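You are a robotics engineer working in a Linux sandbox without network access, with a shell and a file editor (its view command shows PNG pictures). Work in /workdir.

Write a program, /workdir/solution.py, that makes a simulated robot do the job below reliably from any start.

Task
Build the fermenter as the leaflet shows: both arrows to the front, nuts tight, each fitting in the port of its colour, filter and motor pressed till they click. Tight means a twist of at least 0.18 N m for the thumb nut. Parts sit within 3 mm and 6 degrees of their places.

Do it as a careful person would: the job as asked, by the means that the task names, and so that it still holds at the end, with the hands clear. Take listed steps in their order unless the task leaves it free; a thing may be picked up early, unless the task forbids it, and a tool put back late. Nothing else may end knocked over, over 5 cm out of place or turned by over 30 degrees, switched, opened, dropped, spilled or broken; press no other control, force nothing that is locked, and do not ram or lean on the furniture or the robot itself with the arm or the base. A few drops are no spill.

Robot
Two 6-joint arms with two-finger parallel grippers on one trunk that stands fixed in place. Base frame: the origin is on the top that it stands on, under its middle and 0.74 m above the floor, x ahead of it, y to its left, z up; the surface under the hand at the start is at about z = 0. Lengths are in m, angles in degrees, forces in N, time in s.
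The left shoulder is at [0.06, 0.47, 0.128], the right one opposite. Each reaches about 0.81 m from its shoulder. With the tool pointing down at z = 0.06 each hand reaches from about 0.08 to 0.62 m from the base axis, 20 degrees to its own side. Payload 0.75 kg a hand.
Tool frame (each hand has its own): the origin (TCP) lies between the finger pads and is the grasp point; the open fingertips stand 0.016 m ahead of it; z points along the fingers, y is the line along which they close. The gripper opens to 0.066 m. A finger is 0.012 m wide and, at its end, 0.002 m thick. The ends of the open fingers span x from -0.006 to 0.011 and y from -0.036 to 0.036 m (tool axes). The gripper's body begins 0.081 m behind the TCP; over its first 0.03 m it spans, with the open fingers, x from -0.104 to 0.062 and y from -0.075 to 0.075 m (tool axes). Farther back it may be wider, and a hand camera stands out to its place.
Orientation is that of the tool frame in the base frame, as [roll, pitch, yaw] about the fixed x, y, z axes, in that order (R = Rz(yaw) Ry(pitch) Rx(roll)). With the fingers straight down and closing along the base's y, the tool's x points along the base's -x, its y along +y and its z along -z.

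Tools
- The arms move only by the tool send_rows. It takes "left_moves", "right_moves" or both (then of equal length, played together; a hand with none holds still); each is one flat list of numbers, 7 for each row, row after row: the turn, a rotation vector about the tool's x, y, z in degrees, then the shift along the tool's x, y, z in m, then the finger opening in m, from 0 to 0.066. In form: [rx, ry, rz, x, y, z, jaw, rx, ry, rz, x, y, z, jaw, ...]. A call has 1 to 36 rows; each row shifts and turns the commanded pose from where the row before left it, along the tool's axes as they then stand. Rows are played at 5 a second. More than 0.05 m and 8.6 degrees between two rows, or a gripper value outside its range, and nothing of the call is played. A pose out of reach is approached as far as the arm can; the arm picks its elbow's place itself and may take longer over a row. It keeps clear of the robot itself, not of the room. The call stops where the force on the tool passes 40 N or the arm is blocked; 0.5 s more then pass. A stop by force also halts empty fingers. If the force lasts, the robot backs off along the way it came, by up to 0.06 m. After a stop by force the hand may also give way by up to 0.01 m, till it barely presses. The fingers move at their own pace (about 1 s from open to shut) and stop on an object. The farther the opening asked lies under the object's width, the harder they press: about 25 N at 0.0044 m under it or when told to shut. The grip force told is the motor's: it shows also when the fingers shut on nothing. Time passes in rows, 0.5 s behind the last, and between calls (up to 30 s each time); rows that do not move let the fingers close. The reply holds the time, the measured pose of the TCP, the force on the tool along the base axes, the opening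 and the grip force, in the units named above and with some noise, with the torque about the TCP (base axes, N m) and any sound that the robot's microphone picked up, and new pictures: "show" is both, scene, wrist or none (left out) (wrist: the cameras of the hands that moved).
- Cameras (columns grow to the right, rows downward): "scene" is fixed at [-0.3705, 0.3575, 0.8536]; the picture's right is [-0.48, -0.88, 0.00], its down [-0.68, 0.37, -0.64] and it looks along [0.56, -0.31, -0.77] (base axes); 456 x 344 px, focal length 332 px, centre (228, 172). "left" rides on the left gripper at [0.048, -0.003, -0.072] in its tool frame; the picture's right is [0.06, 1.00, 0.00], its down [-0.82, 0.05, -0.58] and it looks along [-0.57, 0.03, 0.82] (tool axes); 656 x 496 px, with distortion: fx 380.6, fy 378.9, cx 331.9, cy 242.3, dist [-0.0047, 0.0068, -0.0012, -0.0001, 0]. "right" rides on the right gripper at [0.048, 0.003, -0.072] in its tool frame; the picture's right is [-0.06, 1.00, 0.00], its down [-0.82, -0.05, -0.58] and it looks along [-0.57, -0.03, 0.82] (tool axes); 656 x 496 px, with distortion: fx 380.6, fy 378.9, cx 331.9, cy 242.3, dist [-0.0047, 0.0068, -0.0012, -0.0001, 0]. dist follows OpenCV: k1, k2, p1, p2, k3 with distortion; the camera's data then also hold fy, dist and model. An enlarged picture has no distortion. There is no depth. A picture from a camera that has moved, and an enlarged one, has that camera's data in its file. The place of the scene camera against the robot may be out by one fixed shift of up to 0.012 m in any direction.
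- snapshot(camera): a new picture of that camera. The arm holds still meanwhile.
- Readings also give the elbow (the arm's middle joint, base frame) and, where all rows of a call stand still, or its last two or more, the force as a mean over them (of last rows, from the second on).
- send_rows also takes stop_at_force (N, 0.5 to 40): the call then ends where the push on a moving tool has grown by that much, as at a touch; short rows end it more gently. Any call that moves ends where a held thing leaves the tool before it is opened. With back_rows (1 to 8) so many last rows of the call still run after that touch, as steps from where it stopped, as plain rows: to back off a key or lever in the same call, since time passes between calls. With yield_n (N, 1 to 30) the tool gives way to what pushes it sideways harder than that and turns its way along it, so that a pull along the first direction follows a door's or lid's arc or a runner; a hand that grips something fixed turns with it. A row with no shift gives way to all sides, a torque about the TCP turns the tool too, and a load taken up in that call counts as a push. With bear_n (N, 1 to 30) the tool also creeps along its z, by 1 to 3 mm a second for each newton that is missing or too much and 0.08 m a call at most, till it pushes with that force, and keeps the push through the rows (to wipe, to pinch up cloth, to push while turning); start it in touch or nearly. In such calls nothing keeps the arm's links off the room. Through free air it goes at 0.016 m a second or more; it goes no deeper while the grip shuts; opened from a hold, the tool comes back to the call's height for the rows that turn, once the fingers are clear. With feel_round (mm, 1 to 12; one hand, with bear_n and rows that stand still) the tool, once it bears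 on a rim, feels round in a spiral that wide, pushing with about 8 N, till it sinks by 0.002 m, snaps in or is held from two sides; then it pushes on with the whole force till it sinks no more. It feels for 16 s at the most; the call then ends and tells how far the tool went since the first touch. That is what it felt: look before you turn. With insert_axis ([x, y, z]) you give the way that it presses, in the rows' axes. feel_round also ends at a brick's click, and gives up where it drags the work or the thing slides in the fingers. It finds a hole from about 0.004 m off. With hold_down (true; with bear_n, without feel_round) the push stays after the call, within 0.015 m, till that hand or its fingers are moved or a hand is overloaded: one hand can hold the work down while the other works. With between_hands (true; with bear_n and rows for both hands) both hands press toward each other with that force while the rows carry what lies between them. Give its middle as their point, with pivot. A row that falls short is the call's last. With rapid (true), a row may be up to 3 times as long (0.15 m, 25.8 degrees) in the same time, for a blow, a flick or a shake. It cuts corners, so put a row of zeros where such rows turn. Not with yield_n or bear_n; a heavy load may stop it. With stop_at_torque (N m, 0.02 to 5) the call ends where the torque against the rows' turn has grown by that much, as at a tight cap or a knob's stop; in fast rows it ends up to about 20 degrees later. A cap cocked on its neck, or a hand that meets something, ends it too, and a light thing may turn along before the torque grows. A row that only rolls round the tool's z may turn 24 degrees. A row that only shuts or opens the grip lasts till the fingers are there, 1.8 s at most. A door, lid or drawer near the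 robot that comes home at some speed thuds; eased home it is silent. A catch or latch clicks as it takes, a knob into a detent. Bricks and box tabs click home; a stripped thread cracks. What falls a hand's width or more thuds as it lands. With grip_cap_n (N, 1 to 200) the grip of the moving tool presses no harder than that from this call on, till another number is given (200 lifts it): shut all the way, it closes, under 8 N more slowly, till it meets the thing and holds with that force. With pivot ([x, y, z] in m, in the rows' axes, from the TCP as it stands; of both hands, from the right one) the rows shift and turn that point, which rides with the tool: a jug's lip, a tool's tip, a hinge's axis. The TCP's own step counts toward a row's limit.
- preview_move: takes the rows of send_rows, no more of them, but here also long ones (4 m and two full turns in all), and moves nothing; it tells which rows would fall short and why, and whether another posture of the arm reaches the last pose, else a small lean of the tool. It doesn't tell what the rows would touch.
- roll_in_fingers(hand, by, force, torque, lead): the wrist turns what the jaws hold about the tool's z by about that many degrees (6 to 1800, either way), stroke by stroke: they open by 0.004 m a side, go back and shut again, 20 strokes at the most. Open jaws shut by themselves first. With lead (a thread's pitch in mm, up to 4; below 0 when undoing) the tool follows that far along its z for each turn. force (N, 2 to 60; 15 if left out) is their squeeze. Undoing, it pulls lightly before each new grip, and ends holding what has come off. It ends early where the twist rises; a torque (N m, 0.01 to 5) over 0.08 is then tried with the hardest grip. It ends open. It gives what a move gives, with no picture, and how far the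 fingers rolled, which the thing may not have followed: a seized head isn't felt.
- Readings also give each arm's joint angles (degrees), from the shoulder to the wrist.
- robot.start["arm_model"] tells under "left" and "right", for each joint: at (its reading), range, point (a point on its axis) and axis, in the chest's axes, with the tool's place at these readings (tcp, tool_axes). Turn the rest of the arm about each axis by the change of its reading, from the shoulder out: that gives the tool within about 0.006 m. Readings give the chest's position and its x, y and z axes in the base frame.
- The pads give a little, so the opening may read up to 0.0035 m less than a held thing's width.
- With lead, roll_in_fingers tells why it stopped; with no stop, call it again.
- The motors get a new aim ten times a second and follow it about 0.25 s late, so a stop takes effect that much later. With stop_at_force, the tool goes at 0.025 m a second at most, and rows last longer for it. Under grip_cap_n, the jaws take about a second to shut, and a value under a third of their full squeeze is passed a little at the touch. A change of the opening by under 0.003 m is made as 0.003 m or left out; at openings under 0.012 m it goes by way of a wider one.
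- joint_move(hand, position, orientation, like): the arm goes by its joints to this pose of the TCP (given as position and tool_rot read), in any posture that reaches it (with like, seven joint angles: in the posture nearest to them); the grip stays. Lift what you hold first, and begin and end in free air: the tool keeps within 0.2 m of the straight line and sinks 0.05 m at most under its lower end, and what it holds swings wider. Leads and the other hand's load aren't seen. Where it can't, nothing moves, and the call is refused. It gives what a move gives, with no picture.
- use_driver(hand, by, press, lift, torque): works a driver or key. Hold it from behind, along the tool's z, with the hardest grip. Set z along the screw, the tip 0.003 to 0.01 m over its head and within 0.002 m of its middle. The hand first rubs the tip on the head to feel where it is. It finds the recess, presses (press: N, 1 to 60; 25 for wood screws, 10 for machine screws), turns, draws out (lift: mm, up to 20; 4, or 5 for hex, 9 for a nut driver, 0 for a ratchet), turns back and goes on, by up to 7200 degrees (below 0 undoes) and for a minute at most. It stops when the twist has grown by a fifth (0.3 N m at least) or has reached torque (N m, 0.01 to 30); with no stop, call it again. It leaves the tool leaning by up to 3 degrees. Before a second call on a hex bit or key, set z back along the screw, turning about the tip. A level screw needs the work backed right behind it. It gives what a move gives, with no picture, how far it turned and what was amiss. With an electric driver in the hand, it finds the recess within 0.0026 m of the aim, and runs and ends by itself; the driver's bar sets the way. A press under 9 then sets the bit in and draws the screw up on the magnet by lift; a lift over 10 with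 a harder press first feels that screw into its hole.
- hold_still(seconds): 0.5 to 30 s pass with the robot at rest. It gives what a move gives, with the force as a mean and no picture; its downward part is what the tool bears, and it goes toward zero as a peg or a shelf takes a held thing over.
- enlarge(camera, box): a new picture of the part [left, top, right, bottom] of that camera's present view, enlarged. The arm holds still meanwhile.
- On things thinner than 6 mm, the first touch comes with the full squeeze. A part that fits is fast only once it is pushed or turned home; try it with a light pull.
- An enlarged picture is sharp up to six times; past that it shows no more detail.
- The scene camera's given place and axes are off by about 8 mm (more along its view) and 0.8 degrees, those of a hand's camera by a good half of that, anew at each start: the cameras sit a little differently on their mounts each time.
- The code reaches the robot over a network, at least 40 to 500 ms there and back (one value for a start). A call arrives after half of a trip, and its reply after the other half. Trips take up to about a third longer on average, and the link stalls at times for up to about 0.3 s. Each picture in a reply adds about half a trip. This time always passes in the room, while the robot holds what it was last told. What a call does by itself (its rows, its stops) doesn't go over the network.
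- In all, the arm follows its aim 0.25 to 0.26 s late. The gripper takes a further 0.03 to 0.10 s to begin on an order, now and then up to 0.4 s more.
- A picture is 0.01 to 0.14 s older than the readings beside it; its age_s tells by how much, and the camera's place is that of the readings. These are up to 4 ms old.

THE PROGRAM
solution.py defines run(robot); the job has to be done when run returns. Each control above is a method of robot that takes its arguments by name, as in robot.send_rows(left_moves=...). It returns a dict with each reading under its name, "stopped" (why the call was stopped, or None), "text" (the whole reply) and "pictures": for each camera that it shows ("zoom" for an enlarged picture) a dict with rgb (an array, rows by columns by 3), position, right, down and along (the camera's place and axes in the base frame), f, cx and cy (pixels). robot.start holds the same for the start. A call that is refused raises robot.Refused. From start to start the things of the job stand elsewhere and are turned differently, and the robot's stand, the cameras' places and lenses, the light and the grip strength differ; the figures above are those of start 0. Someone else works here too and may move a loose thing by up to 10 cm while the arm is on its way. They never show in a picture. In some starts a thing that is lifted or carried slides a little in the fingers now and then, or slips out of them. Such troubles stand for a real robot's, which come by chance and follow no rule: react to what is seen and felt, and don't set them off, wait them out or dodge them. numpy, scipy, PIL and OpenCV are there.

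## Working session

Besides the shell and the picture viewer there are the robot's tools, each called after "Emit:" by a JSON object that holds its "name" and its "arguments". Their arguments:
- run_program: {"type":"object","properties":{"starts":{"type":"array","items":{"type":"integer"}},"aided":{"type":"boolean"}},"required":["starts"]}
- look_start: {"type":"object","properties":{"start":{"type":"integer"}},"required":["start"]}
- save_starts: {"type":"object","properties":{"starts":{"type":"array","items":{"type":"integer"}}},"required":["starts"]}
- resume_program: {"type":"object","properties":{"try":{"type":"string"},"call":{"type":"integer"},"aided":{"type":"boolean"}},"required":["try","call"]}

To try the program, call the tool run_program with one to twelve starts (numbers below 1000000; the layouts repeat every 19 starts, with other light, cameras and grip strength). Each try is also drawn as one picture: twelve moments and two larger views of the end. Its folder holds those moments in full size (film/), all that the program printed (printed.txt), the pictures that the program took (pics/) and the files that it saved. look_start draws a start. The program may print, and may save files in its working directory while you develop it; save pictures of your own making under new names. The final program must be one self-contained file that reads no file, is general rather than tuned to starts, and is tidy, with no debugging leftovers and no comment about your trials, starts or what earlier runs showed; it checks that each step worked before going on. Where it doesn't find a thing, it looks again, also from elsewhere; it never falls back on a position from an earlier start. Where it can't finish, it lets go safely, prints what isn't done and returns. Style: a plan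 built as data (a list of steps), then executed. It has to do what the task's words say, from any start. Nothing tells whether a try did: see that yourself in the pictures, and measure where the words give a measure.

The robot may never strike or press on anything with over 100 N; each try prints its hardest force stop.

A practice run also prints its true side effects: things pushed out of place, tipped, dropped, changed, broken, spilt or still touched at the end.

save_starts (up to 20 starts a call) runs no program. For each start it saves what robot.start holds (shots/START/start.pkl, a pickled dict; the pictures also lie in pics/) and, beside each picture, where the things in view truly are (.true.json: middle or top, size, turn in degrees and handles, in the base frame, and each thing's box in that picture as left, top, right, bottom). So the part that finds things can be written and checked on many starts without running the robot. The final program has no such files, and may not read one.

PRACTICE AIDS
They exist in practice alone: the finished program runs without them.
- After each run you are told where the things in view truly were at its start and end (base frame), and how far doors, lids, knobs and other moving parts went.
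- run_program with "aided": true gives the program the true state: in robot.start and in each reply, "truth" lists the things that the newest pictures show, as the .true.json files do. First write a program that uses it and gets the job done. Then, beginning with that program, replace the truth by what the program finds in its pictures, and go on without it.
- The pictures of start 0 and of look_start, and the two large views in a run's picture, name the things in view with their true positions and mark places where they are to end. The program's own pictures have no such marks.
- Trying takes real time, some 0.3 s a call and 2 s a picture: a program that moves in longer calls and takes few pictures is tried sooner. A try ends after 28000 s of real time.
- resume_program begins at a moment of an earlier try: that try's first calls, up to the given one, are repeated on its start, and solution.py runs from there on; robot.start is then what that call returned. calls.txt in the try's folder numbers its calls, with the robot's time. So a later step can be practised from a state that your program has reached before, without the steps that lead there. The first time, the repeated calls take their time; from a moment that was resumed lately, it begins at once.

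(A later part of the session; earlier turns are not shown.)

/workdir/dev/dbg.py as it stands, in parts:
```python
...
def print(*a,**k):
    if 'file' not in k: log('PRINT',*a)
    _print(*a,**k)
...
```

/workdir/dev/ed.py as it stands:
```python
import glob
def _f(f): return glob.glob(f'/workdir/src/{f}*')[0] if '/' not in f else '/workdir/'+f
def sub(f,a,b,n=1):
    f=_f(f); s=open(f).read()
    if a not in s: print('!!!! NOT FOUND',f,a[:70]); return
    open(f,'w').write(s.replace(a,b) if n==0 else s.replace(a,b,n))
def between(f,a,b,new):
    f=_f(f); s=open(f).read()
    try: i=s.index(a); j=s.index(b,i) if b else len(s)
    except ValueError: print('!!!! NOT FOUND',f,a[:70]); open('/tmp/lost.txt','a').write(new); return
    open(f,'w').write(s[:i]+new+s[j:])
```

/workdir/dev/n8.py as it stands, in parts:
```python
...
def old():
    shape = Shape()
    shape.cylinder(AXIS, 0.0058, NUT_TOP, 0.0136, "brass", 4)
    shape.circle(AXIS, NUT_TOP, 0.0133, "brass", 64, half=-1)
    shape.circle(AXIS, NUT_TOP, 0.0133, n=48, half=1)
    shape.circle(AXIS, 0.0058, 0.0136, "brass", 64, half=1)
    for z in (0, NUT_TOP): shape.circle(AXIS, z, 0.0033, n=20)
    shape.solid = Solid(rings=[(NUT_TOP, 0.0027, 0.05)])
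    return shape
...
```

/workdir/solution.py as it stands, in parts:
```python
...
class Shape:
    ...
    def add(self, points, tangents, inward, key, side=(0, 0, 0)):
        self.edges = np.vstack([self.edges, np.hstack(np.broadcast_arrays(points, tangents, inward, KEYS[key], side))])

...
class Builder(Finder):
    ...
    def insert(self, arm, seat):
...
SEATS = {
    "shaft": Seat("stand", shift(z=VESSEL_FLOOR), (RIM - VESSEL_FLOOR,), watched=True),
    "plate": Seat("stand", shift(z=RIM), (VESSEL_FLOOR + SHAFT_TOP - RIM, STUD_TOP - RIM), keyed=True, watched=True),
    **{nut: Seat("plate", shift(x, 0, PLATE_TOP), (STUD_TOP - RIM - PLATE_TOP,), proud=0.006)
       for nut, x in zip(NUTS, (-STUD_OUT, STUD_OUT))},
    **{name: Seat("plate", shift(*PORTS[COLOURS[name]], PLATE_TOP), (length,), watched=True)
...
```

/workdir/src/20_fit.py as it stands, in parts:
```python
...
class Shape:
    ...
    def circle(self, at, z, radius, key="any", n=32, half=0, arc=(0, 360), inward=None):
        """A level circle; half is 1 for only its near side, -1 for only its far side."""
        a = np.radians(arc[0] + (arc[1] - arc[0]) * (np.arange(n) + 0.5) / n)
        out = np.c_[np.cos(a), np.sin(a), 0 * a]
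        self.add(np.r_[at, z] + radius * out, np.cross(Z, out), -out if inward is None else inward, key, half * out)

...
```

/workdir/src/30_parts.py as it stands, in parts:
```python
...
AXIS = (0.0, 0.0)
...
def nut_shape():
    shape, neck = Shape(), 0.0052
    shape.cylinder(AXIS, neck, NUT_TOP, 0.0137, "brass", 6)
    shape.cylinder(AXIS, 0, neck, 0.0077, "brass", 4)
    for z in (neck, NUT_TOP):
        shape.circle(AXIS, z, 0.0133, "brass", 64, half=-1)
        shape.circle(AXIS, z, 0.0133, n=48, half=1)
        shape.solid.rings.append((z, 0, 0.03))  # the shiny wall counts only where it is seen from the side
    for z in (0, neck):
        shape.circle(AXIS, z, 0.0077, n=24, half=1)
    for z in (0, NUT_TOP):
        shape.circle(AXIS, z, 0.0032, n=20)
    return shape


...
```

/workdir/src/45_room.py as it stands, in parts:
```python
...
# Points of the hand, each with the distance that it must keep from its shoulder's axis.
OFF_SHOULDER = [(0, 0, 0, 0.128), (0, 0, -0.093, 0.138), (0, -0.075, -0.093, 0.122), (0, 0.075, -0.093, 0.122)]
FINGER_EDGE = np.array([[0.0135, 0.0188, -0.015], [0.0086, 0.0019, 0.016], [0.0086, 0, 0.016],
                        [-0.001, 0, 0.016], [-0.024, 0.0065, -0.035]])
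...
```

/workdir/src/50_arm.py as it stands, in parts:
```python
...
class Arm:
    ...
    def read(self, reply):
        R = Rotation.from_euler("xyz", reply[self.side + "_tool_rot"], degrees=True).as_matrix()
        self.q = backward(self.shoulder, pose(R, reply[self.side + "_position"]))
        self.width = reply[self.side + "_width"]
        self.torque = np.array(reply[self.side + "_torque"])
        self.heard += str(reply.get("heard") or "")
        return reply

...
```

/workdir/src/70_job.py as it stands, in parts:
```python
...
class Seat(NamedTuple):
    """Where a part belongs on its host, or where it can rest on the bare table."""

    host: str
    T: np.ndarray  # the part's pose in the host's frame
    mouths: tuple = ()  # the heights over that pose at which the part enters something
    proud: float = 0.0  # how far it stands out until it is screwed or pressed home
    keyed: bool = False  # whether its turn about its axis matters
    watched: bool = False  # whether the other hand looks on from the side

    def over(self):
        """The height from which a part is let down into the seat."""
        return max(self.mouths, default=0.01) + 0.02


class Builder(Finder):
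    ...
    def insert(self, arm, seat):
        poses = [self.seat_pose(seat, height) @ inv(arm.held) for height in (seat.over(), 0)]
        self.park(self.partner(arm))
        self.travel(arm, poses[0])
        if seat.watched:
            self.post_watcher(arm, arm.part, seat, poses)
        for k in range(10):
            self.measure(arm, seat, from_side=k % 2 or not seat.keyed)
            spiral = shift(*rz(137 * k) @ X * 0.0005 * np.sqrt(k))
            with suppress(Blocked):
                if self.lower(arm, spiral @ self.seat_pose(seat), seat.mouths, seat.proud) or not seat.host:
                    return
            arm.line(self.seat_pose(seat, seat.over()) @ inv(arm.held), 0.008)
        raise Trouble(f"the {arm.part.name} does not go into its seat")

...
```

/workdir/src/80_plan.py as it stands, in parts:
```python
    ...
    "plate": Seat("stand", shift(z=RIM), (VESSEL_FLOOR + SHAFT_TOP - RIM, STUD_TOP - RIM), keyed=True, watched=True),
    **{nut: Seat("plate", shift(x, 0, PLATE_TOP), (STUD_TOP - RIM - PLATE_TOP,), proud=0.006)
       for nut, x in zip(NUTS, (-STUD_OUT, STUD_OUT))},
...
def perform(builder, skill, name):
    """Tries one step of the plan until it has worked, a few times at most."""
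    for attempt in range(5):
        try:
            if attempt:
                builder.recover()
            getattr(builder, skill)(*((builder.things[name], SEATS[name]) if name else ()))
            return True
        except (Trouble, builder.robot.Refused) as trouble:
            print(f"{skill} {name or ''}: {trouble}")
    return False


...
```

```bash
cd /workdir && cat > /tmp/e.py <<'EOF'
exec(open('/workdir/dev/ed.py').read())
sub('45','''OFF_SHOULDER = [(0, 0, 0, 0.128), (0, 0, -0.093, 0.138), (0, -0.075, -0.093, 0.122), (0, 0.075, -0.093, 0.122)]
''','''OFF_SHOULDER = [(0, 0, 0, 0.128), (0, 0, -0.093, 0.138), (-0.095, 0, -0.119, 0.122),
                (0, -0.075, -0.093, 0.122), (0, 0.075, -0.093, 0.122)]
''')
sub('30','shape.circle(AXIS, z, 0.0032, n=20)','shape.circle(AXIS, z, 0.0033, n=20)')
sub('70','''    keyed: bool = False''','''    search: float = 0.0015  # how far around its place the mouth is felt for
    keyed: bool = False''')
sub('70','X * 0.0005 * np.sqrt(k))','X * seat.search * np.sqrt(k / 9))')
sub('80','proud=0.006)','proud=0.006, search=0.0025)')
sub('80','for attempt in range(5):','for attempt in range(8):')
EOF
python /tmp/e.py && cat dev/n3.py && (timeout 550 python dev/n3.py src > /tmp/p_new.txt & timeout 550 python dev/n3.py src_old8 > /tmp/p_old.txt; wait); diff /tmp/p_old.txt /tmp/p_new.txt; cat /tmp/p_new.txt
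```

```text
import sys
exec(open('/workdir/dev/lib.py').read().replace('/workdir/src/',f'/workdir/{sys.argv[1]}/'))
for k in range(19):
    b=truth_bench(k)
    for skill,name in PLAN:
        if skill!='place': continue
        p=b.things[name]; out=[]
        if p.T is None: p.T=b.seat_pose(SEATS[name]); continue
        try:
            for _ in range(5):
                arm,take,stop=b.best_way(p,SEATS[name]); p.T=b.seat_pose(stop); b.restock([o for o in b.stock if o is not p])
                out.append(f"{arm.side[0]} {np.degrees(np.arctan2(take[2,0],-take[2,2])):.0f} -> {stop.host or 'T'} {p.T[:2,3].round(2)} lean{angle_between(p.T[:3,2],Z):.0f}")
                if stop is SEATS[name]: break
        except Trouble as e: out.append(str(e)); p.T=b.seat_pose(SEATS[name])
        print(k,name,' | '.join(out),flush=True)
99c99
< 8 motor r -80 -> T [ 0.32 -0.4 ] lean0 | r -20 -> plate [0.17 0.05] lean0
---
> 8 motor r 100 -> T [ 0.29 -0.37] lean90 | r -50 -> plate [0.17 0.05] lean0
0 shaft r -0 -> stand [ 0.17 -0.05] lean0
0 plate l -10 -> stand [ 0.17 -0.05] lean0
0 first nut l -0 -> plate [0.17 0.03] lean0
0 second nut l 30 -> plate [ 0.17 -0.13] lean0
0 red r -0 -> plate [ 0.14 -0.03] lean0
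0 blue r -0 -> plate [ 0.14 -0.07] lean0
0 yellow r -0 -> plate [ 0.18 -0.08] lean0
0 green r -0 -> plate [ 0.18 -0.02] lean0
0 condenser r -0 -> plate [ 0.2  -0.05] lean0
0 filter r -0 -> plate [ 0.18 -0.02] lean0
0 motor r -60 -> T [ 0.32 -0.5 ] lean0 | r -0 -> plate [ 0.17 -0.05] lean0
1 shaft l -20 -> stand [ 0.17 -0.05] lean0
1 plate l -10 -> stand [ 0.17 -0.05] lean0
1 first nut l 10 -> plate [0.17 0.03] lean0
1 second nut l 30 -> plate [ 0.17 -0.13] lean0
1 red r -0 -> plate [ 0.14 -0.03] lean0
1 blue r -0 -> plate [ 0.14 -0.07] lean0
1 yellow r -0 -> plate [ 0.18 -0.08] lean0
1 green r -0 -> plate [ 0.18 -0.02] lean0
1 condenser r -0 -> plate [ 0.2  -0.05] lean0
1 filter r -0 -> plate [ 0.18 -0.02] lean0
1 motor r -70 -> T [ 0.04 -0.24] lean0 | r -0 -> plate [ 0.17 -0.05] lean0
2 shaft l -20 -> stand [ 0.17 -0.05] lean0
2 plate l -10 -> stand [ 0.17 -0.05] lean0
2 first nut l -0 -> plate [0.17 0.03] lean0
2 second nut l 30 -> plate [ 0.17 -0.13] lean0
2 red r -0 -> plate [ 0.14 -0.03] lean0
2 blue r -0 -> plate [ 0.14 -0.07] lean0
2 yellow r -0 -> plate [ 0.18 -0.08] lean0
2 green r -0 -> plate [ 0.18 -0.02] lean0
2 condenser r -0 -> plate [ 0.2  -0.05] lean0
2 filter r -0 -> plate [ 0.18 -0.02] lean0
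2 motor r 50 -> T [ 0.32 -0.5 ] lean0 | r -0 -> plate [ 0.17 -0.05] lean0
3 shaft r -10 -> stand [ 0.17 -0.05] lean0
3 plate l -10 -> stand [ 0.17 -0.05] lean0
3 first nut l -0 -> plate [0.17 0.03] lean0
3 second nut l 30 -> plate [ 0.17 -0.13] lean0
3 red r -0 -> plate [ 0.14 -0.03] lean0
3 blue r -0 -> plate [ 0.14 -0.07] lean0
3 yellow r -0 -> plate [ 0.18 -0.08] lean0
3 green r -0 -> plate [ 0.18 -0.02] lean0
3 condenser r -0 -> plate [ 0.2  -0.05] lean0
3 filter r -0 -> plate [ 0.18 -0.02] lean0
3 motor r -100 -> T [ 0.29 -0.53] lean90 | r -50 -> plate [ 0.17 -0.05] lean0
4 shaft l -20 -> stand [ 0.17 -0.05] lean0
4 plate l -10 -> stand [ 0.17 -0.05] lean0
4 first nut l -0 -> plate [0.17 0.03] lean0
4 second nut l 30 -> plate [ 0.17 -0.13] lean0
4 red r -0 -> plate [ 0.14 -0.03] lean0
4 blue r -0 -> plate [ 0.14 -0.07] lean0
4 yellow r -0 -> plate [ 0.18 -0.08] lean0
4 green r -0 -> plate [ 0.18 -0.02] lean0
4 condenser r -0 -> plate [ 0.2  -0.05] lean0
4 filter r -0 -> plate [ 0.18 -0.02] lean0
4 motor r 60 -> T [ 0.32 -0.5 ] lean0 | r -0 -> plate [ 0.17 -0.05] lean0
5 shaft l -0 -> stand [0.17 0.05] lean0
5 plate l -0 -> stand [0.17 0.05] lean0
5 first nut l 10 -> plate [0.17 0.13] lean0
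5 second nut l -0 -> plate [ 0.17 -0.03] lean0
5 red r -30 -> plate [0.14 0.07] lean0
5 blue r -10 -> plate [0.14 0.03] lean0
5 yellow r -10 -> plate [0.18 0.02] lean0
5 green r 30 -> plate [0.18 0.08] lean0
5 condenser r -10 -> plate [0.2  0.05] lean0
5 filter r -20 -> plate [0.18 0.08] lean0
5 motor l 60 -> T [0.22 0.28] lean0 | l -0 -> plate [0.17 0.05] lean0
6 shaft l -20 -> stand [ 0.17 -0.05] lean0
6 plate l -10 -> stand [ 0.17 -0.05] lean0
6 first nut l -0 -> plate [0.17 0.03] lean0
6 second nut l 30 -> plate [ 0.17 -0.13] lean0
6 red r -0 -> plate [ 0.14 -0.03] lean0
6 blue r -0 -> plate [ 0.14 -0.07] lean0
6 yellow r -0 -> plate [ 0.18 -0.08] lean0
6 green r -0 -> plate [ 0.18 -0.02] lean0
6 condenser r -0 -> plate [ 0.2  -0.05] lean0
6 filter r -0 -> plate [ 0.18 -0.02] lean0
6 motor r 50 -> T [ 0.32 -0.5 ] lean0 | r -0 -> plate [ 0.17 -0.05] lean0
7 shaft r -0 -> stand [ 0.17 -0.05] lean0
7 plate l -10 -> stand [ 0.17 -0.05] lean0
7 first nut l -0 -> plate [0.17 0.03] lean0
7 second nut l 30 -> plate [ 0.17 -0.13] lean0
7 red r -0 -> plate [ 0.14 -0.03] lean0
7 blue r -0 -> plate [ 0.14 -0.07] lean0
7 yellow r -0 -> plate [ 0.18 -0.08] lean0
7 green r -0 -> plate [ 0.18 -0.02] lean0
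7 condenser r -0 -> plate [ 0.2  -0.05] lean0
7 filter r -0 -> plate [ 0.18 -0.02] lean0
7 motor r -80 -> T [ 0.32 -0.5 ] lean0 | r -0 -> plate [ 0.17 -0.05] lean0
8 shaft l -0 -> stand [0.17 0.05] lean0
8 plate l -0 -> stand [0.17 0.05] lean0
8 first nut l -0 -> plate [0.17 0.13] lean0
8 second nut l -0 -> plate [ 0.17 -0.03] lean0
8 red r -30 -> plate [0.14 0.07] lean0
8 blue r -10 -> plate [0.14 0.03] lean0
8 yellow r -10 -> plate [0.18 0.02] lean0
8 green l -40 -> plate [0.18 0.08] lean0
8 condenser r -10 -> plate [0.2  0.05] lean0
8 filter r -20 -> plate [0.18 0.08] lean0
8 motor r 100 -> T [ 0.29 -0.37] lean90 | r -50 -> plate [0.17 0.05] lean0
9 shaft l -20 -> stand [ 0.17 -0.05] lean0
9 plate l -10 -> stand [ 0.17 -0.05] lean0
9 first nut l -0 -> plate [0.17 0.03] lean0
9 second nut l 30 -> plate [ 0.17 -0.13] lean0
9 red r -0 -> plate [ 0.14 -0.03] lean0
9 blue r -0 -> plate [ 0.14 -0.07] lean0
9 yellow r -0 -> plate [ 0.18 -0.08] lean0
9 green r -0 -> plate [ 0.18 -0.02] lean0
9 condenser r -0 -> plate [ 0.2  -0.05] lean0
9 filter r -0 -> plate [ 0.18 -0.02] lean0
9 motor r -70 -> T [ 0.04 -0.24] lean0 | r -0 -> plate [ 0.17 -0.05] lean0
10 shaft l -0 -> stand [0.17 0.05] lean0
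10 plate l -0 -> stand [0.17 0.05] lean0
10 first nut l -0 -> plate [0.17 0.13] lean0
10 second nut l -0 -> plate [ 0.17 -0.03] lean0
10 red r -30 -> plate [0.14 0.07] lean0
10 blue r -10 -> plate [0.14 0.03] lean0
10 yellow r -10 -> plate [0.18 0.02] lean0
10 green r 30 -> plate [0.18 0.08] lean0
10 condenser r -10 -> plate [0.2  0.05] lean0
10 filter r -20 -> plate [0.18 0.08] lean0
10 motor r -90 -> T [ 0.06 -0.22] lean90 | l 60 -> T [0.22 0.28] lean0 | l -0 -> plate [0.17 0.05] lean0
11 shaft l -20 -> stand [ 0.17 -0.05] lean0
11 plate l -10 -> stand [ 0.17 -0.05] lean0
11 first nut l -0 -> plate [0.17 0.03] lean0
11 second nut l 30 -> plate [ 0.17 -0.13] lean0
11 red r -0 -> plate [ 0.14 -0.03] lean0
11 blue r -0 -> plate [ 0.14 -0.07] lean0
11 yellow r -0 -> plate [ 0.18 -0.08] lean0
11 green r -0 -> plate [ 0.18 -0.02] lean0
11 condenser r -0 -> plate [ 0.2  -0.05] lean0
11 filter r -0 -> plate [ 0.18 -0.02] lean0
11 motor r 110 -> T [ 0.29 -0.53] lean90 | r -50 -> plate [ 0.17 -0.05] lean0
12 shaft l -20 -> stand [ 0.17 -0.05] lean0
12 plate l -10 -> stand [ 0.17 -0.05] lean0
12 first nut l -0 -> plate [0.17 0.03] lean0
12 second nut l 30 -> plate [ 0.17 -0.13] lean0
12 red r -0 -> plate [ 0.14 -0.03] lean0
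12 blue r -0 -> plate [ 0.14 -0.07] lean0
12 yellow r -0 -> plate [ 0.18 -0.08] lean0
12 green r -0 -> plate [ 0.18 -0.02] lean0
12 condenser r -0 -> plate [ 0.2  -0.05] lean0
12 filter r -0 -> plate [ 0.18 -0.02] lean0
12 motor r -80 -> T [ 0.14 -0.26] lean0 | r -0 -> plate [ 0.17 -0.05] lean0
13 shaft l -20 -> stand [ 0.17 -0.05] lean0
13 plate l -10 -> stand [ 0.17 -0.05] lean0
13 first nut l -0 -> plate [0.17 0.03] lean0
13 second nut l 30 -> plate [ 0.17 -0.13] lean0
13 red r -0 -> plate [ 0.14 -0.03] lean0
13 blue r -0 -> plate [ 0.14 -0.07] lean0
13 yellow r -0 -> plate [ 0.18 -0.08] lean0
13 green r -0 -> plate [ 0.18 -0.02] lean0
13 condenser r -0 -> plate [ 0.2  -0.05] lean0
13 filter r -0 -> plate [ 0.18 -0.02] lean0
13 motor r -70 -> T [ 0.32 -0.5 ] lean0 | r -0 -> plate [ 0.17 -0.05] lean0
14 shaft l -20 -> stand [ 0.17 -0.05] lean0
14 plate l -10 -> stand [ 0.17 -0.05] lean0
14 first nut l 10 -> plate [0.17 0.03] lean0
14 second nut l 30 -> plate [ 0.17 -0.13] lean0
14 red r -0 -> plate [ 0.14 -0.03] lean0
14 blue r -0 -> plate [ 0.14 -0.07] lean0
14 yellow r -0 -> plate [ 0.18 -0.08] lean0
14 green r -0 -> plate [ 0.18 -0.02] lean0
14 condenser r -0 -> plate [ 0.2  -0.05] lean0
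14 filter r -0 -> plate [ 0.18 -0.02] lean0
14 motor r 40 -> plate [ 0.17 -0.05] lean0
15 shaft l -10 -> stand [0.17 0.  ] lean0
15 plate l -0 -> stand [0.17 0.  ] lean0
15 first nut l -0 -> plate [0.17 0.08] lean0
15 second nut l -10 -> plate [ 0.17 -0.08] lean0
15 red r -10 -> plate [0.14 0.02] lean0
15 blue r -0 -> plate [ 0.14 -0.02] lean0
15 yellow r -0 -> plate [ 0.18 -0.03] lean0
15 green r -20 -> plate [0.18 0.03] lean0
15 condenser r -0 -> plate [0.2 0. ] lean0
15 filter r -10 -> plate [0.18 0.03] lean0
15 motor r -50 -> plate [0.17 0.  ] lean0
16 shaft l -20 -> stand [ 0.17 -0.05] lean0
16 plate l -10 -> stand [ 0.17 -0.05] lean0
16 first nut l -0 -> plate [0.17 0.03] lean0
16 second nut l 30 -> plate [ 0.17 -0.13] lean0
16 red r -0 -> plate [ 0.14 -0.03] lean0
16 blue r -0 -> plate [ 0.14 -0.07] lean0
16 yellow r -0 -> plate [ 0.18 -0.08] lean0
16 green r -0 -> plate [ 0.18 -0.02] lean0
16 condenser r -0 -> plate [ 0.2  -0.05] lean0
16 filter r -0 -> plate [ 0.18 -0.02] lean0
16 motor r -70 -> T [ 0.32 -0.5 ] lean0 | r -0 -> plate [ 0.17 -0.05] lean0
17 shaft l -20 -> stand [ 0.17 -0.05] lean0
17 plate l -10 -> stand [ 0.17 -0.05] lean0
17 first nut l -0 -> plate [0.17 0.03] lean0
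17 second nut l 30 -> plate [ 0.17 -0.13] lean0
17 red r -0 -> plate [ 0.14 -0.03] lean0
17 blue r -0 -> plate [ 0.14 -0.07] lean0
17 yellow r -0 -> plate [ 0.18 -0.08] lean0
17 green r -0 -> plate [ 0.18 -0.02] lean0
17 condenser r -0 -> plate [ 0.2  -0.05] lean0
17 filter r -0 -> plate [ 0.18 -0.02] lean0
17 motor r 60 -> T [ 0.32 -0.5 ] lean0 | r -0 -> plate [ 0.17 -0.05] lean0
18 shaft l -20 -> stand [ 0.17 -0.05] lean0
18 plate l -10 -> stand [ 0.17 -0.05] lean0
18 first nut l -0 -> plate [0.17 0.03] lean0
18 second nut l 30 -> plate [ 0.17 -0.13] lean0
18 red r -0 -> plate [ 0.14 -0.03] lean0
18 blue r -0 -> plate [ 0.14 -0.07] lean0
18 yellow r -0 -> plate [ 0.18 -0.08] lean0
18 green r -0 -> plate [ 0.18 -0.02] lean0
18 condenser r -0 -> plate [ 0.2  -0.05] lean0
18 filter r -0 -> plate [ 0.18 -0.02] lean0
18 motor r -70 -> T [ 0.04 -0.24] lean0 | r -0 -> plate [ 0.17 -0.05] lean0
```

```bash
cd /workdir && cat > dev/check.py <<'EOF'
import ast,re,collections,sys
sys.path.insert(0,'/workdir')
src=open('/workdir/solution.py').read()
t=ast.parse(src)
names=collections.Counter(re.findall(r'[A-Za-z_]\w*',src))
defs=set()
for n in ast.walk(t):
    if isinstance(n,(ast.FunctionDef,ast.ClassDef)): defs.add(n.name)
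    elif isinstance(n,ast.Name) and isinstance(n.ctx,ast.Store): defs.add(n.id)
    elif isinstance(n,ast.alias): defs.add((n.asname or n.name).split('.')[0])
    elif isinstance(n,ast.Attribute) and isinstance(n.ctx,ast.Store): defs.add(n.attr)
print('unused',[d for d in defs if names[d]<2])
print('long',[i for i,l in enumerate(src.split('\n'),1) if len(l)>120])
print(re.findall(r'.*(?:truth|open\(|pickle|DEV|TODO|trial).*',src))
import solution
print(solution.SEATS['first nut'][2:],solution.SEATS['plate'][2:])
EOF
cat src/*.py > solution.py && python dev/check.py && cp -r src src_old9
```

```text
unused ['run']
long []
[]
((0.01299999999999999,), 0.006, 0.0025, False, False) ((0.043999999999999984, 0.02099999999999999), 0.0, 0.0015, True, True)
```

Emit:
{"name": "run_program", "arguments": {"starts": [192,193,194,195,196,197,198,199,200,201,202,203]}}

```text
start 192: the program ran to its end; ended at 1150 s after 606 calls; force stops 0; side effects: none; picture: runs/050_start192/film.png
truly, at the start (base frame, m): stirrer shaft middle [0.214, 0.162, 0.073], turned 39.0 degrees; head plate middle [0.012, 0.25, 0.017], turned -62.0 degrees; acidity probe middle [0.29, -0.343, 0.082], turned -79.0 degrees; oxygen probe middle [0.28, -0.289, 0.082], turned -79.0 degrees; temperature probe middle [0.225, -0.3, 0.084], turned -79.0 degrees; air pipe middle [0.214, -0.246, 0.079], turned -79.0 degrees; condenser middle [0.269, -0.235, 0.131], turned -79.0 degrees; thumb nut middle [0.16, 0.282, 0.009], turned -53.0 degrees; thumb nut middle [0.219, 0.264, 0.009], turned 89.0 degrees; air filter middle [0.235, -0.354, 0.122], turned 101.0 degrees; stirrer motor middle [0.02, -0.248, 0.018], turned 19.0 degrees; probe holder middle [0.252, -0.294, 0.057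], turned -79.0 degrees; reagent jar cap middle [0.548, 0.56, 0.098], turned -75.0 degrees; reagent jar middle [0.548, 0.56, 0.052], turned -75.0 degrees; leaflet middle [0.505, 0.166, 0.133], turned -90.0 degrees
truly, at the end (base frame, m): stirrer shaft middle [0.166, -0.05, 0.109], turned 19.0 degrees; head plate middle [0.166, -0.049, 0.155], turned -89.0 degrees; acidity probe middle [0.138, -0.029, 0.124], turned 19.0 degrees; oxygen probe middle [0.139, -0.07, 0.124], turned -79.0 degrees; temperature probe middle [0.176, -0.081, 0.126], turned 124.0 degrees; air pipe middle [0.176, -0.016, 0.121], turned -73.0 degrees; condenser middle [0.199, -0.049, 0.173], turned -79.0 degrees; thumb nut middle [0.166, 0.028, 0.154], turned -134.0 degrees; thumb nut middle [0.168, -0.128, 0.155], turned -68.0 degrees; air filter middle [0.176, -0.016, 0.194], turned 171.0 degrees; stirrer motor middle [0.166, -0.049, 0.204], turned 11.0 degrees; probe holder middle [0.252, -0.294, 0.057], turned -79.0 degrees; reagent jar cap middle [0.548, 0.56, 0.098], turned -75.0 degrees; reagent jar middle [0.548, 0.56, 0.052], turned -75.0 degrees; leaflet middle [0.505, 0.166, 0.133], turned -90.0 degrees
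The fermenter is built.

start 193: the program ran to its end; ended at 1104 s after 548 calls; force stops 0; side effects: none; picture: runs/050_start193/film.png
truly, at the start (base frame, m): stirrer shaft middle [0.319, 0.0, 0.073], turned 88.0 degrees; head plate middle [0.035, 0.268, 0.017], turned 136.0 degrees; acidity probe middle [0.257, -0.327, 0.082], turned -89.0 degrees; oxygen probe middle [0.256, -0.272, 0.082], turned -89.0 degrees; temperature probe middle [0.2, -0.273, 0.084], turned -89.0 degrees; air pipe middle [0.199, -0.218, 0.079], turned -89.0 degrees; condenser middle [0.255, -0.217, 0.131], turned -89.0 degrees; thumb nut middle [0.279, 0.19, 0.009], turned 96.0 degrees; thumb nut middle [0.234, 0.25, 0.009], turned 66.0 degrees; air filter middle [0.201, -0.328, 0.122], turned 91.0 degrees; stirrer motor middle [0.095, -0.195, 0.018], turned 20.0 degrees; reagent jar cap middle [0.548, 0.56, 0.098], turned -75.0 degrees; probe holder middle [0.228, -0.273, 0.057], turned -89.0 degrees; reagent jar middle [0.548, 0.56, 0.052], turned -75.0 degrees; leaflet middle [0.502, 0.177, 0.133], turned -88.0 degrees; glass slide carton middle [0.548, -0.63, 0.014], turned -83.0 degrees
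truly, at the end (base frame, m): stirrer shaft middle [0.168, -0.05, 0.109], turned 108.0 degrees; head plate middle [0.169, -0.05, 0.155], turned -90.0 degrees; acidity probe middle [0.141, -0.03, 0.124], turned 0.0 degrees; oxygen probe middle [0.14, -0.07, 0.124], turned -90.0 degrees; temperature probe middle [0.179, -0.082, 0.126], turned -30.0 degrees; air pipe middle [0.179, -0.018, 0.121], turned -61.0 degrees; condenser middle [0.203, -0.049, 0.173], turned -51.0 degrees; thumb nut middle [0.168, 0.028, 0.154], turned 17.0 degrees; thumb nut middle [0.168, -0.128, 0.155], turned -171.0 degrees; air filter middle [0.179, -0.018, 0.194], turned 148.0 degrees; stirrer motor middle [0.169, -0.05, 0.204], turned -121.0 degrees; probe holder middle [0.228, -0.273, 0.057], turned -89.0 degrees; reagent jar middle [0.548, 0.56, 0.052], turned -75.0 degrees; leaflet middle [0.502, 0.177, 0.133], turned -88.0 degrees
The fermenter is built.

start 194: the program ran to its end; ended at 1249 s after 621 calls; force stops 0; side effects: none; picture: runs/050_start194/film.png
truly, at the start (base frame, m): stirrer shaft middle [0.235, 0.379, 0.073], turned -152.0 degrees; head plate middle [0.075, 0.161, 0.017], turned 173.0 degrees; acidity probe middle [0.21, -0.365, 0.082], turned -126.0 degrees; oxygen probe middle [0.243, -0.32, 0.082], turned -126.0 degrees; temperature probe middle [0.197, -0.287, 0.084], turned -126.0 degrees; air pipe middle [0.23, -0.243, 0.079], turned -126.0 degrees; condenser middle [0.275, -0.276, 0.131], turned -126.0 degrees; thumb nut middle [0.091, 0.279, 0.009], turned 98.0 degrees; thumb nut middle [0.218, 0.209, 0.009], turned 161.0 degrees; air filter middle [0.165, -0.332, 0.122], turned 54.0 degrees; stirrer motor middle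 [0.009, -0.178, 0.018], turned 41.0 degrees; reagent jar cap middle [0.548, 0.56, 0.098], turned -75.0 degrees; probe holder middle [0.22, -0.304, 0.057], turned -126.0 degrees; reagent jar middle [0.548, 0.56, 0.052], turned -75.0 degrees; leaflet middle [0.458, 0.154, 0.133], turned -104.0 degrees; glass slide carton middle [0.548, -0.63, 0.014], turned -83.0 degrees
truly, at the end (base frame, m): stirrer shaft middle [0.168, -0.049, 0.109], turned 158.0 degrees; head plate middle [0.168, -0.049, 0.155], turned -90.0 degrees; acidity probe middle [0.141, -0.029, 0.124], turned -30.0 degrees; oxygen probe middle [0.14, -0.069, 0.124], turned -100.0 degrees; temperature probe middle [0.179, -0.082, 0.126], turned -70.0 degrees; air pipe middle [0.179, -0.017, 0.121], turned -79.0 degrees; condenser middle [0.203, -0.049, 0.173], turned -130.0 degrees; thumb nut middle [0.168, 0.028, 0.154], turned 36.0 degrees; thumb nut middle [0.168, -0.128, 0.155], turned -75.0 degrees; air filter middle [0.179, -0.017, 0.194], turned 125.0 degrees; stirrer motor middle [0.168, -0.048, 0.204], turned 11.0 degrees; probe holder middle [0.22, -0.304, 0.057], turned -126.0 degrees; reagent jar cap middle [0.548, 0.56, 0.098], turned -75.0 degrees; reagent jar middle [0.548, 0.56, 0.052], turned -75.0 degrees; leaflet middle [0.458, 0.154, 0.133], turned -104.0 degrees
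The fermenter is built.

start 195: the program ran to its end; ended at 1184 s after 661 calls; force stops 0; side effects: none; picture: runs/050_start195/film.png
truly, at the start (base frame, m): stirrer shaft middle [0.191, 0.284, 0.073], turned -65.0 degrees; head plate middle [0.018, 0.277, 0.017], turned -114.0 degrees; acidity probe middle [0.332, -0.281, 0.082], turned -72.0 degrees; oxygen probe middle [0.314, -0.229, 0.082], turned -72.0 degrees; temperature probe middle [0.261, -0.247, 0.084], turned -72.0 degrees; air pipe middle [0.244, -0.195, 0.079], turned -72.0 degrees; condenser middle [0.297, -0.177, 0.131], turned -72.0 degrees; thumb nut middle [0.184, 0.4, 0.009], turned 147.0 degrees; air filter middle [0.278, -0.299, 0.122], turned 108.0 degrees; stirrer motor middle [0.095, -0.184, 0.018], turned 106.0 degrees; probe holder middle [0.288, -0.238, 0.057], turned -72.0 degrees; fermenter stand middle [0.168, 0.05, 0.079], turned -90.0 degrees; leaflet middle [0.452, 0.331, 0.133], turned -76.0 degrees
truly, at the end (base frame, m): stirrer shaft middle [0.167, 0.05, 0.109], turned -95.0 degrees; head plate middle [0.167, 0.051, 0.155], turned -91.0 degrees; acidity probe middle [0.139, 0.071, 0.124], turned -80.0 degrees; oxygen probe middle [0.139, 0.03, 0.124], turned -51.0 degrees; temperature probe middle [0.178, 0.018, 0.126], turned -24.0 degrees; air pipe middle [0.178, 0.083, 0.121], turned 68.0 degrees; condenser middle [0.201, 0.05, 0.173], turned -41.0 degrees; thumb nut middle [0.168, -0.028, 0.155], turned 160.0 degrees; thumb nut middle [0.168, 0.128, 0.154], turned -30.0 degrees; air filter middle [0.178, 0.083, 0.194], turned 179.0 degrees; stirrer motor middle [0.167, 0.051, 0.204], turned -61.0 degrees; leaflet middle [0.452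, 0.331, 0.133], turned -76.0 degrees; probe holder middle [0.288, -0.238, 0.057], turned -72.0 degrees; glass slide carton middle [0.548, -0.53, 0.014], turned -83.0 degrees
The fermenter is built.

start 196: the program ran to its end; ended at 1219 s after 597 calls; force stops 0; side effects: none; picture: runs/050_start196/film.png
truly, at the start (base frame, m): stirrer shaft middle [0.232, 0.174, 0.073], turned 70.0 degrees; head plate middle [0.046, 0.16, 0.017], turned 17.0 degrees; acidity probe middle [0.25, -0.355, 0.082], turned -119.0 degrees; oxygen probe middle [0.277, -0.307, 0.082], turned -119.0 degrees; temperature probe middle [0.228, -0.279, 0.084], turned -119.0 degrees; air pipe middle [0.255, -0.231, 0.079], turned -119.0 degrees; condenser middle [0.304, -0.259, 0.131], turned -119.0 degrees; thumb nut middle [0.177, 0.303, 0.009], turned 84.0 degrees; thumb nut middle [0.229, 0.34, 0.009], turned -70.0 degrees; air filter middle [0.201, -0.327, 0.122], turned 61.0 degrees; stirrer motor middle [0.002, -0.207, 0.018], turned 169.0 degrees; reagent jar cap middle [0.548, 0.56, 0.098], turned -75.0 degrees; probe holder middle [0.252, -0.293, 0.057], turned -119.0 degrees; reagent jar middle [0.548, 0.56, 0.052], turned -75.0 degrees; leaflet middle [0.479, 0.138, 0.133], turned -83.0 degrees; glass slide carton middle [0.548, -0.63, 0.014], turned -83.0 degrees
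truly, at the end (base frame, m): stirrer shaft middle [0.168, -0.049, 0.109], turned 50.0 degrees; head plate middle [0.168, -0.049, 0.155], turned -90.0 degrees; acidity probe middle [0.14, -0.03, 0.124], turned -19.0 degrees; oxygen probe middle [0.14, -0.07, 0.124], turned -100.0 degrees; temperature probe middle [0.178, -0.082, 0.126], turned -49.0 degrees; air pipe middle [0.178, -0.018, 0.121], turned -70.0 degrees; condenser middle [0.202, -0.05, 0.173], turned -70.0 degrees; thumb nut middle [0.168, -0.128, 0.155], turned -163.0 degrees; thumb nut middle [0.168, 0.028, 0.154], turned -174.0 degrees; air filter middle [0.178, -0.018, 0.194], turned 121.0 degrees; stirrer motor middle [0.168, -0.049, 0.204], turned 94.0 degrees; probe holder middle [0.252, -0.293, 0.057], turned -119.0 degrees; reagent jar cap middle [0.548, 0.56, 0.098], turned -75.0 degrees; reagent jar middle [0.548, 0.56, 0.052], turned -75.0 degrees
The fermenter is built.

start 197: the program ran to its end; ended at 1160 s after 603 calls; force stops 0; side effects: none; picture: runs/050_start197/film.png
truly, at the start (base frame, m): stirrer shaft middle [0.327, -0.113, 0.073], turned -101.0 degrees; head plate middle [0.163, 0.149, 0.017], turned 3.0 degrees; acidity probe middle [0.265, -0.37, 0.082], turned -114.0 degrees; oxygen probe middle [0.287, -0.32, 0.082], turned -114.0 degrees; temperature probe middle [0.236, -0.297, 0.084], turned -114.0 degrees; air pipe middle [0.258, -0.247, 0.079], turned -114.0 degrees; condenser middle [0.309, -0.269, 0.131], turned -114.0 degrees; thumb nut middle [0.182, 0.303, 0.009], turned 40.0 degrees; thumb nut middle [0.234, 0.348, 0.009], turned -93.0 degrees; air filter middle [0.213, -0.347, 0.122], turned 66.0 degrees; stirrer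 motor middle [0.075, -0.282, 0.018], turned -161.0 degrees; probe holder middle [0.261, -0.308, 0.057], turned -114.0 degrees; reagent jar cap middle [0.548, 0.56, 0.098], turned -75.0 degrees; leaflet middle [0.463, 0.222, 0.133], turned -95.0 degrees; reagent jar middle [0.548, 0.56, 0.052], turned -75.0 degrees
truly, at the end (base frame, m): stirrer shaft middle [0.168, -0.05, 0.109], turned -81.0 degrees; head plate middle [0.168, -0.051, 0.155], turned -90.0 degrees; acidity probe middle [0.141, -0.03, 0.124], turned -11.0 degrees; oxygen probe middle [0.141, -0.07, 0.124], turned -90.0 degrees; temperature probe middle [0.178, -0.083, 0.126], turned -41.0 degrees; air pipe middle [0.179, -0.019, 0.121], turned -70.0 degrees; condenser middle [0.203, -0.052, 0.173], turned -70.0 degrees; thumb nut middle [0.168, -0.128, 0.155], turned -110.0 degrees; thumb nut middle [0.168, 0.028, 0.154], turned 144.0 degrees; air filter middle [0.179, -0.019, 0.194], turned 140.0 degrees; stirrer motor middle [0.168, -0.051, 0.204], turned 86.0 degrees; probe holder middle [0.261, -0.308, 0.057], turned -114.0 degrees; reagent jar cap middle [0.548, 0.56, 0.098], turned -75.0 degrees; leaflet middle [0.463, 0.222, 0.133], turned -95.0 degrees; reagent jar middle [0.548, 0.56, 0.052], turned -75.0 degrees
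The fermenter is built.

start 198: the program ran to its end; ended at 1218 s after 573 calls; force stops 0; side effects: none; picture: runs/050_start198/film.png
truly, at the start (base frame, m): stirrer shaft middle [0.178, 0.243, 0.073], turned 91.0 degrees; head plate middle [0.017, 0.275, 0.017], turned 98.0 degrees; acidity probe middle [0.281, -0.235, 0.082], turned -72.0 degrees; oxygen probe middle [0.264, -0.182, 0.082], turned -72.0 degrees; temperature probe middle [0.211, -0.199, 0.084], turned -72.0 degrees; air pipe middle [0.194, -0.147, 0.079], turned -72.0 degrees; condenser middle [0.248, -0.13, 0.131], turned -72.0 degrees; thumb nut middle [0.257, 0.323, 0.009], turned 74.0 degrees; thumb nut middle [0.212, 0.407, 0.009], turned -64.0 degrees; air filter middle [0.227, -0.251, 0.122], turned 108.0 degrees; stirrer motor middle [0.078, -0.283, 0.018], turned -113.0 degrees; probe holder middle [0.237, -0.191, 0.057], turned -72.0 degrees; fermenter stand middle [0.168, 0.05, 0.079], turned -90.0 degrees; leaflet middle [0.405, 0.369, 0.133], turned -88.0 degrees
truly, at the end (base frame, m): stirrer shaft middle [0.168, 0.051, 0.109], turned 69.0 degrees; head plate middle [0.168, 0.051, 0.155], turned -90.0 degrees; acidity probe middle [0.14, 0.07, 0.124], turned -91.0 degrees; oxygen probe middle [0.141, 0.031, 0.124], turned -59.0 degrees; temperature probe middle [0.179, 0.019, 0.126], turned -38.0 degrees; air pipe middle [0.179, 0.083, 0.121], turned -80.0 degrees; condenser middle [0.201, 0.05, 0.173], turned -49.0 degrees; thumb nut middle [0.168, 0.128, 0.154], turned -24.0 degrees; thumb nut middle [0.168, -0.028, 0.155], turned -112.0 degrees; air filter middle [0.179, 0.083, 0.194], turned 166.0 degrees; stirrer motor middle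 [0.168, 0.051, 0.204], turned -139.0 degrees; leaflet middle [0.405, 0.369, 0.133], turned -88.0 degrees; probe holder middle [0.237, -0.191, 0.057], turned -72.0 degrees; glass slide carton middle [0.548, -0.53, 0.014], turned -83.0 degrees
The fermenter is built.

start 199: the program ran to its end; ended at 1311 s after 590 calls; force stops 0; side effects: none; picture: runs/050_start199/film.png
truly, at the start (base frame, m): stirrer shaft middle [0.178, 0.176, 0.073], turned -61.0 degrees; head plate middle [0.019, 0.228, 0.017], turned 85.0 degrees; acidity probe middle [0.304, -0.403, 0.082], turned -78.0 degrees; oxygen probe middle [0.292, -0.349, 0.082], turned -78.0 degrees; temperature probe middle [0.238, -0.361, 0.084], turned -78.0 degrees; air pipe middle [0.226, -0.307, 0.079], turned -78.0 degrees; condenser middle [0.281, -0.296, 0.131], turned -78.0 degrees; thumb nut middle [0.29, 0.165, 0.009], turned 100.0 degrees; thumb nut middle [0.21, 0.317, 0.009], turned 117.0 degrees; air filter middle [0.249, -0.415, 0.122], turned 102.0 degrees; stirrer motor middle [0.085, -0.265, 0.018], turned -136.0 degrees; probe holder middle [0.265, -0.355, 0.057], turned -78.0 degrees; reagent jar cap middle [0.548, 0.56, 0.098], turned -75.0 degrees; reagent jar middle [0.548, 0.56, 0.052], turned -75.0 degrees; leaflet middle [0.501, 0.212, 0.133], turned -94.0 degrees; fermenter stand middle [0.168, -0.05, 0.079], turned -90.0 degrees
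truly, at the end (base frame, m): stirrer shaft middle [0.167, -0.049, 0.109], turned -71.0 degrees; head plate middle [0.167, -0.05, 0.155], turned -90.0 degrees; acidity probe middle [0.14, -0.031, 0.124], turned 40.0 degrees; oxygen probe middle [0.14, -0.071, 0.124], turned -99.0 degrees; temperature probe middle [0.178, -0.083, 0.126], turned 11.0 degrees; air pipe middle [0.178, -0.017, 0.121], turned -60.0 degrees; condenser middle [0.202, -0.05, 0.173], turned -40.0 degrees; thumb nut middle [0.168, 0.028, 0.154], turned 13.0 degrees; thumb nut middle [0.168, -0.128, 0.155], turned -129.0 degrees; air filter middle [0.178, -0.017, 0.194], turned -159.0 degrees; stirrer motor middle [0.167, -0.05, 0.204], turned 78.0 degrees; probe holder middle [0.265, -0.355, 0.057], turned -78.0 degrees; reagent jar cap middle [0.548, 0.56, 0.098], turned -75.0 degrees; reagent jar middle [0.548, 0.56, 0.052], turned -75.0 degrees; leaflet middle [0.501, 0.212, 0.133], turned -94.0 degrees
The fermenter is built.

start 200: the program ran to its end; ended at 1318 s after 662 calls; force stops 0; side effects: none; picture: runs/050_start200/film.png
truly, at the start (base frame, m): stirrer shaft middle [0.249, 0.254, 0.073], turned -166.0 degrees; head plate middle [0.07, 0.265, 0.017], turned -94.0 degrees; acidity probe middle [0.347, -0.274, 0.082], turned -54.0 degrees; oxygen probe middle [0.315, -0.23, 0.082], turned -54.0 degrees; temperature probe middle [0.269, -0.263, 0.084], turned -54.0 degrees; air pipe middle [0.237, -0.219, 0.079], turned -54.0 degrees; condenser middle [0.282, -0.186, 0.131], turned -54.0 degrees; thumb nut middle [0.273, 0.41, 0.009], turned 63.0 degrees; thumb nut middle [0.216, 0.345, 0.009], turned 149.0 degrees; air filter middle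 [0.302, -0.307, 0.122], turned 126.0 degrees; stirrer motor middle [0.09, -0.189, 0.018], turned -3.0 degrees; probe holder middle [0.292, -0.246, 0.057], turned -54.0 degrees; fermenter stand middle [0.168, 0.05, 0.079], turned -90.0 degrees; leaflet middle [0.455, 0.292, 0.133], turned -90.0 degrees
truly, at the end (base frame, m): stirrer shaft middle [0.167, 0.05, 0.109], turned 165.0 degrees; head plate middle [0.168, 0.049, 0.155], turned -91.0 degrees; acidity probe middle [0.14, 0.069, 0.124], turned 49.0 degrees; oxygen probe middle [0.141, 0.029, 0.124], turned -51.0 degrees; temperature probe middle [0.178, 0.017, 0.126], turned 9.0 degrees; air pipe middle [0.178, 0.081, 0.121], turned 80.0 degrees; condenser middle [0.201, 0.049, 0.173], turned -21.0 degrees; thumb nut middle [0.168, 0.128, 0.154], turned -65.0 degrees; thumb nut middle [0.168, -0.028, 0.155], turned 120.0 degrees; air filter middle [0.178, 0.081, 0.194], turned -150.0 degrees; stirrer motor middle [0.168, 0.049, 0.204], turned -50.0 degrees; probe holder middle [0.292, -0.246, 0.057], turned -54.0 degrees; leaflet middle [0.455, 0.292, 0.133], turned -90.0 degrees; reagent jar cap middle [0.548, 0.66, 0.098], turned -75.0 degrees; glass slide carton middle [0.548, -0.53, 0.014], turned -83.0 degrees; reagent jar middle [0.548, 0.66, 0.052], turned -75.0 degrees
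The fermenter is built.

start 201: the program ran to its end; ended at 1111 s after 543 calls; force stops 0; side effects: none; picture: runs/050_start201/film.png
truly, at the start (base frame, m): stirrer shaft middle [0.284, 0.144, 0.073], turned -175.0 degrees; head plate middle [0.039, 0.256, 0.017], turned -74.0 degrees; acidity probe middle [0.29, -0.334, 0.082], turned -119.0 degrees; oxygen probe middle [0.317, -0.286, 0.082], turned -119.0 degrees; temperature probe middle [0.268, -0.259, 0.084], turned -119.0 degrees; air pipe middle [0.295, -0.211, 0.079], turned -119.0 degrees; condenser middle [0.344, -0.238, 0.131], turned -119.0 degrees; thumb nut middle [0.162, 0.218, 0.009], turned 85.0 degrees; thumb nut middle [0.332, 0.275, 0.009], turned 95.0 degrees; air filter middle [0.242, -0.307, 0.122], turned 61.0 degrees; stirrer motor middle [0.05, -0.288, 0.018], turned -84.0 degrees; probe holder middle [0.293, -0.272, 0.057], turned -119.0 degrees; reagent jar cap middle [0.548, 0.56, 0.098], turned -75.0 degrees; reagent jar middle [0.548, 0.56, 0.052], turned -75.0 degrees; leaflet middle [0.504, 0.219, 0.133], turned -85.0 degrees; fermenter stand middle [0.168, -0.05, 0.079], turned -90.0 degrees
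truly, at the end (base frame, m): stirrer shaft middle [0.169, -0.05, 0.109], turned 156.0 degrees; head plate middle [0.169, -0.051, 0.155], turned -90.0 degrees; acidity probe middle [0.141, -0.031, 0.124], turned -20.0 degrees; oxygen probe middle [0.141, -0.07, 0.124], turned -100.0 degrees; temperature probe middle [0.179, -0.083, 0.126], turned -40.0 degrees; air pipe middle [0.179, -0.019, 0.121], turned -69.0 degrees; condenser middle [0.203, -0.05, 0.173], turned -85.0 degrees; thumb nut middle [0.168, -0.128, 0.155], turned -63.0 degrees; thumb nut middle [0.168, 0.028, 0.154], turned -10.0 degrees; air filter middle [0.179, -0.019, 0.194], turned 130.0 degrees; stirrer motor middle [0.169, -0.051, 0.204], turned -121.0 degrees; probe holder middle [0.293, -0.272, 0.057], turned -119.0 degrees; reagent jar cap middle [0.548, 0.56, 0.098], turned -75.0 degrees; reagent jar middle [0.548, 0.56, 0.052], turned -75.0 degrees; leaflet middle [0.504, 0.219, 0.133], turned -85.0 degrees
The fermenter is built.

start 202: the program ran to its end; ended at 1185 s after 588 calls; force stops 0; side effects: none; picture: runs/050_start202/film.png
truly, at the start (base frame, m): stirrer shaft middle [0.196, 0.166, 0.073], turned -47.0 degrees; head plate middle [0.037, 0.25, 0.017], turned -99.0 degrees; acidity probe middle [0.353, -0.384, 0.082], turned -83.0 degrees; oxygen probe middle [0.346, -0.33, 0.082], turned -83.0 degrees; temperature probe middle [0.29, -0.337, 0.084], turned -83.0 degrees; air pipe middle [0.284, -0.282, 0.079], turned -83.0 degrees; condenser middle [0.339, -0.275, 0.131], turned -83.0 degrees; thumb nut middle [0.151, 0.304, 0.009], turned -18.0 degrees; thumb nut middle [0.201, 0.284, 0.009], turned -112.0 degrees; air filter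 middle [0.297, -0.391, 0.122], turned 97.0 degrees; stirrer motor middle [0.055, -0.258, 0.018], turned -122.0 degrees; probe holder middle [0.318, -0.333, 0.057], turned -83.0 degrees; reagent jar cap middle [0.548, 0.56, 0.098], turned -75.0 degrees; reagent jar middle [0.548, 0.56, 0.052], turned -75.0 degrees; glass slide carton middle [0.548, -0.63, 0.014], turned -83.0 degrees; leaflet middle [0.438, 0.093, 0.133], turned -77.0 degrees
truly, at the end (base frame, m): stirrer shaft middle [0.168, -0.05, 0.109], turned -57.0 degrees; head plate middle [0.168, -0.051, 0.155], turned -91.0 degrees; acidity probe middle [0.14, -0.031, 0.124], turned 28.0 degrees; oxygen probe middle [0.139, -0.071, 0.124], turned -90.0 degrees; temperature probe middle [0.179, -0.084, 0.126], turned -1.0 degrees; air pipe middle [0.179, -0.019, 0.121], turned -60.0 degrees; condenser middle [0.201, -0.052, 0.173], turned -43.0 degrees; thumb nut middle [0.168, -0.128, 0.155], turned 157.0 degrees; thumb nut middle [0.168, 0.028, 0.154], turned 147.0 degrees; air filter middle [0.179, -0.019, 0.194], turned -171.0 degrees; stirrer motor middle [0.168, -0.051, 0.204], turned 79.0 degrees; probe holder middle [0.318, -0.333, 0.057], turned -83.0 degrees
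place shaft: the shaft is not where it was
place first nut: the first nut is not where it was
The fermenter is built.

start 203: the program ran to its end; ended at 1329 s after 656 calls; force stops 0; side effects: none; picture: runs/050_start203/film.png
truly, at the start (base frame, m): stirrer shaft middle [0.259, 0.384, 0.073], turned 176.0 degrees; head plate middle [0.054, 0.272, 0.017], turned 170.0 degrees; acidity probe middle [0.304, -0.307, 0.082], turned -67.0 degrees; oxygen probe middle [0.283, -0.256, 0.082], turned -67.0 degrees; temperature probe middle [0.231, -0.278, 0.084], turned -67.0 degrees; air pipe middle [0.209, -0.228, 0.079], turned -67.0 degrees; condenser middle [0.261, -0.206, 0.131], turned -67.0 degrees; thumb nut middle [0.188, 0.174, 0.009], turned -106.0 degrees; thumb nut middle [0.337, 0.166, 0.009], turned -173.0 degrees; air filter middle [0.253, -0.329, 0.122], turned 113.0 degrees; stirrer motor middle [0.01, -0.248, 0.018], turned 104.0 degrees; probe holder middle [0.257, -0.267, 0.057], turned -67.0 degrees; reagent jar cap middle [0.548, 0.56, 0.098], turned -75.0 degrees; reagent jar middle [0.548, 0.56, 0.052], turned -75.0 degrees; leaflet middle [0.51, 0.163, 0.133], turned -92.0 degrees; fermenter stand middle [0.168, -0.05, 0.079], turned -90.0 degrees
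truly, at the end (base frame, m): stirrer shaft middle [0.168, -0.05, 0.109], turned 111.0 degrees; head plate middle [0.168, -0.05, 0.155], turned -91.0 degrees; acidity probe middle [0.14, -0.031, 0.124], turned 29.0 degrees; oxygen probe middle [0.14, -0.07, 0.124], turned -90.0 degrees; temperature probe middle [0.178, -0.083, 0.126], turned 14.0 degrees; air pipe middle [0.179, -0.018, 0.121], turned -60.0 degrees; condenser middle [0.202, -0.05, 0.173], turned -41.0 degrees; thumb nut middle [0.168, -0.128, 0.155], turned -70.0 degrees; thumb nut middle [0.168, 0.028, 0.154], turned 95.0 degrees; air filter middle [0.179, -0.018, 0.194], turned -172.0 degrees; stirrer motor middle [0.168, -0.05, 0.204], turned 96.0 degrees; probe holder middle [0.257, -0.267, 0.057], turned -67.0 degrees; reagent jar cap middle [0.548, 0.56, 0.098], turned -75.0 degrees; reagent jar middle [0.548, 0.56, 0.052], turned -75.0 degrees
The fermenter is built.
```

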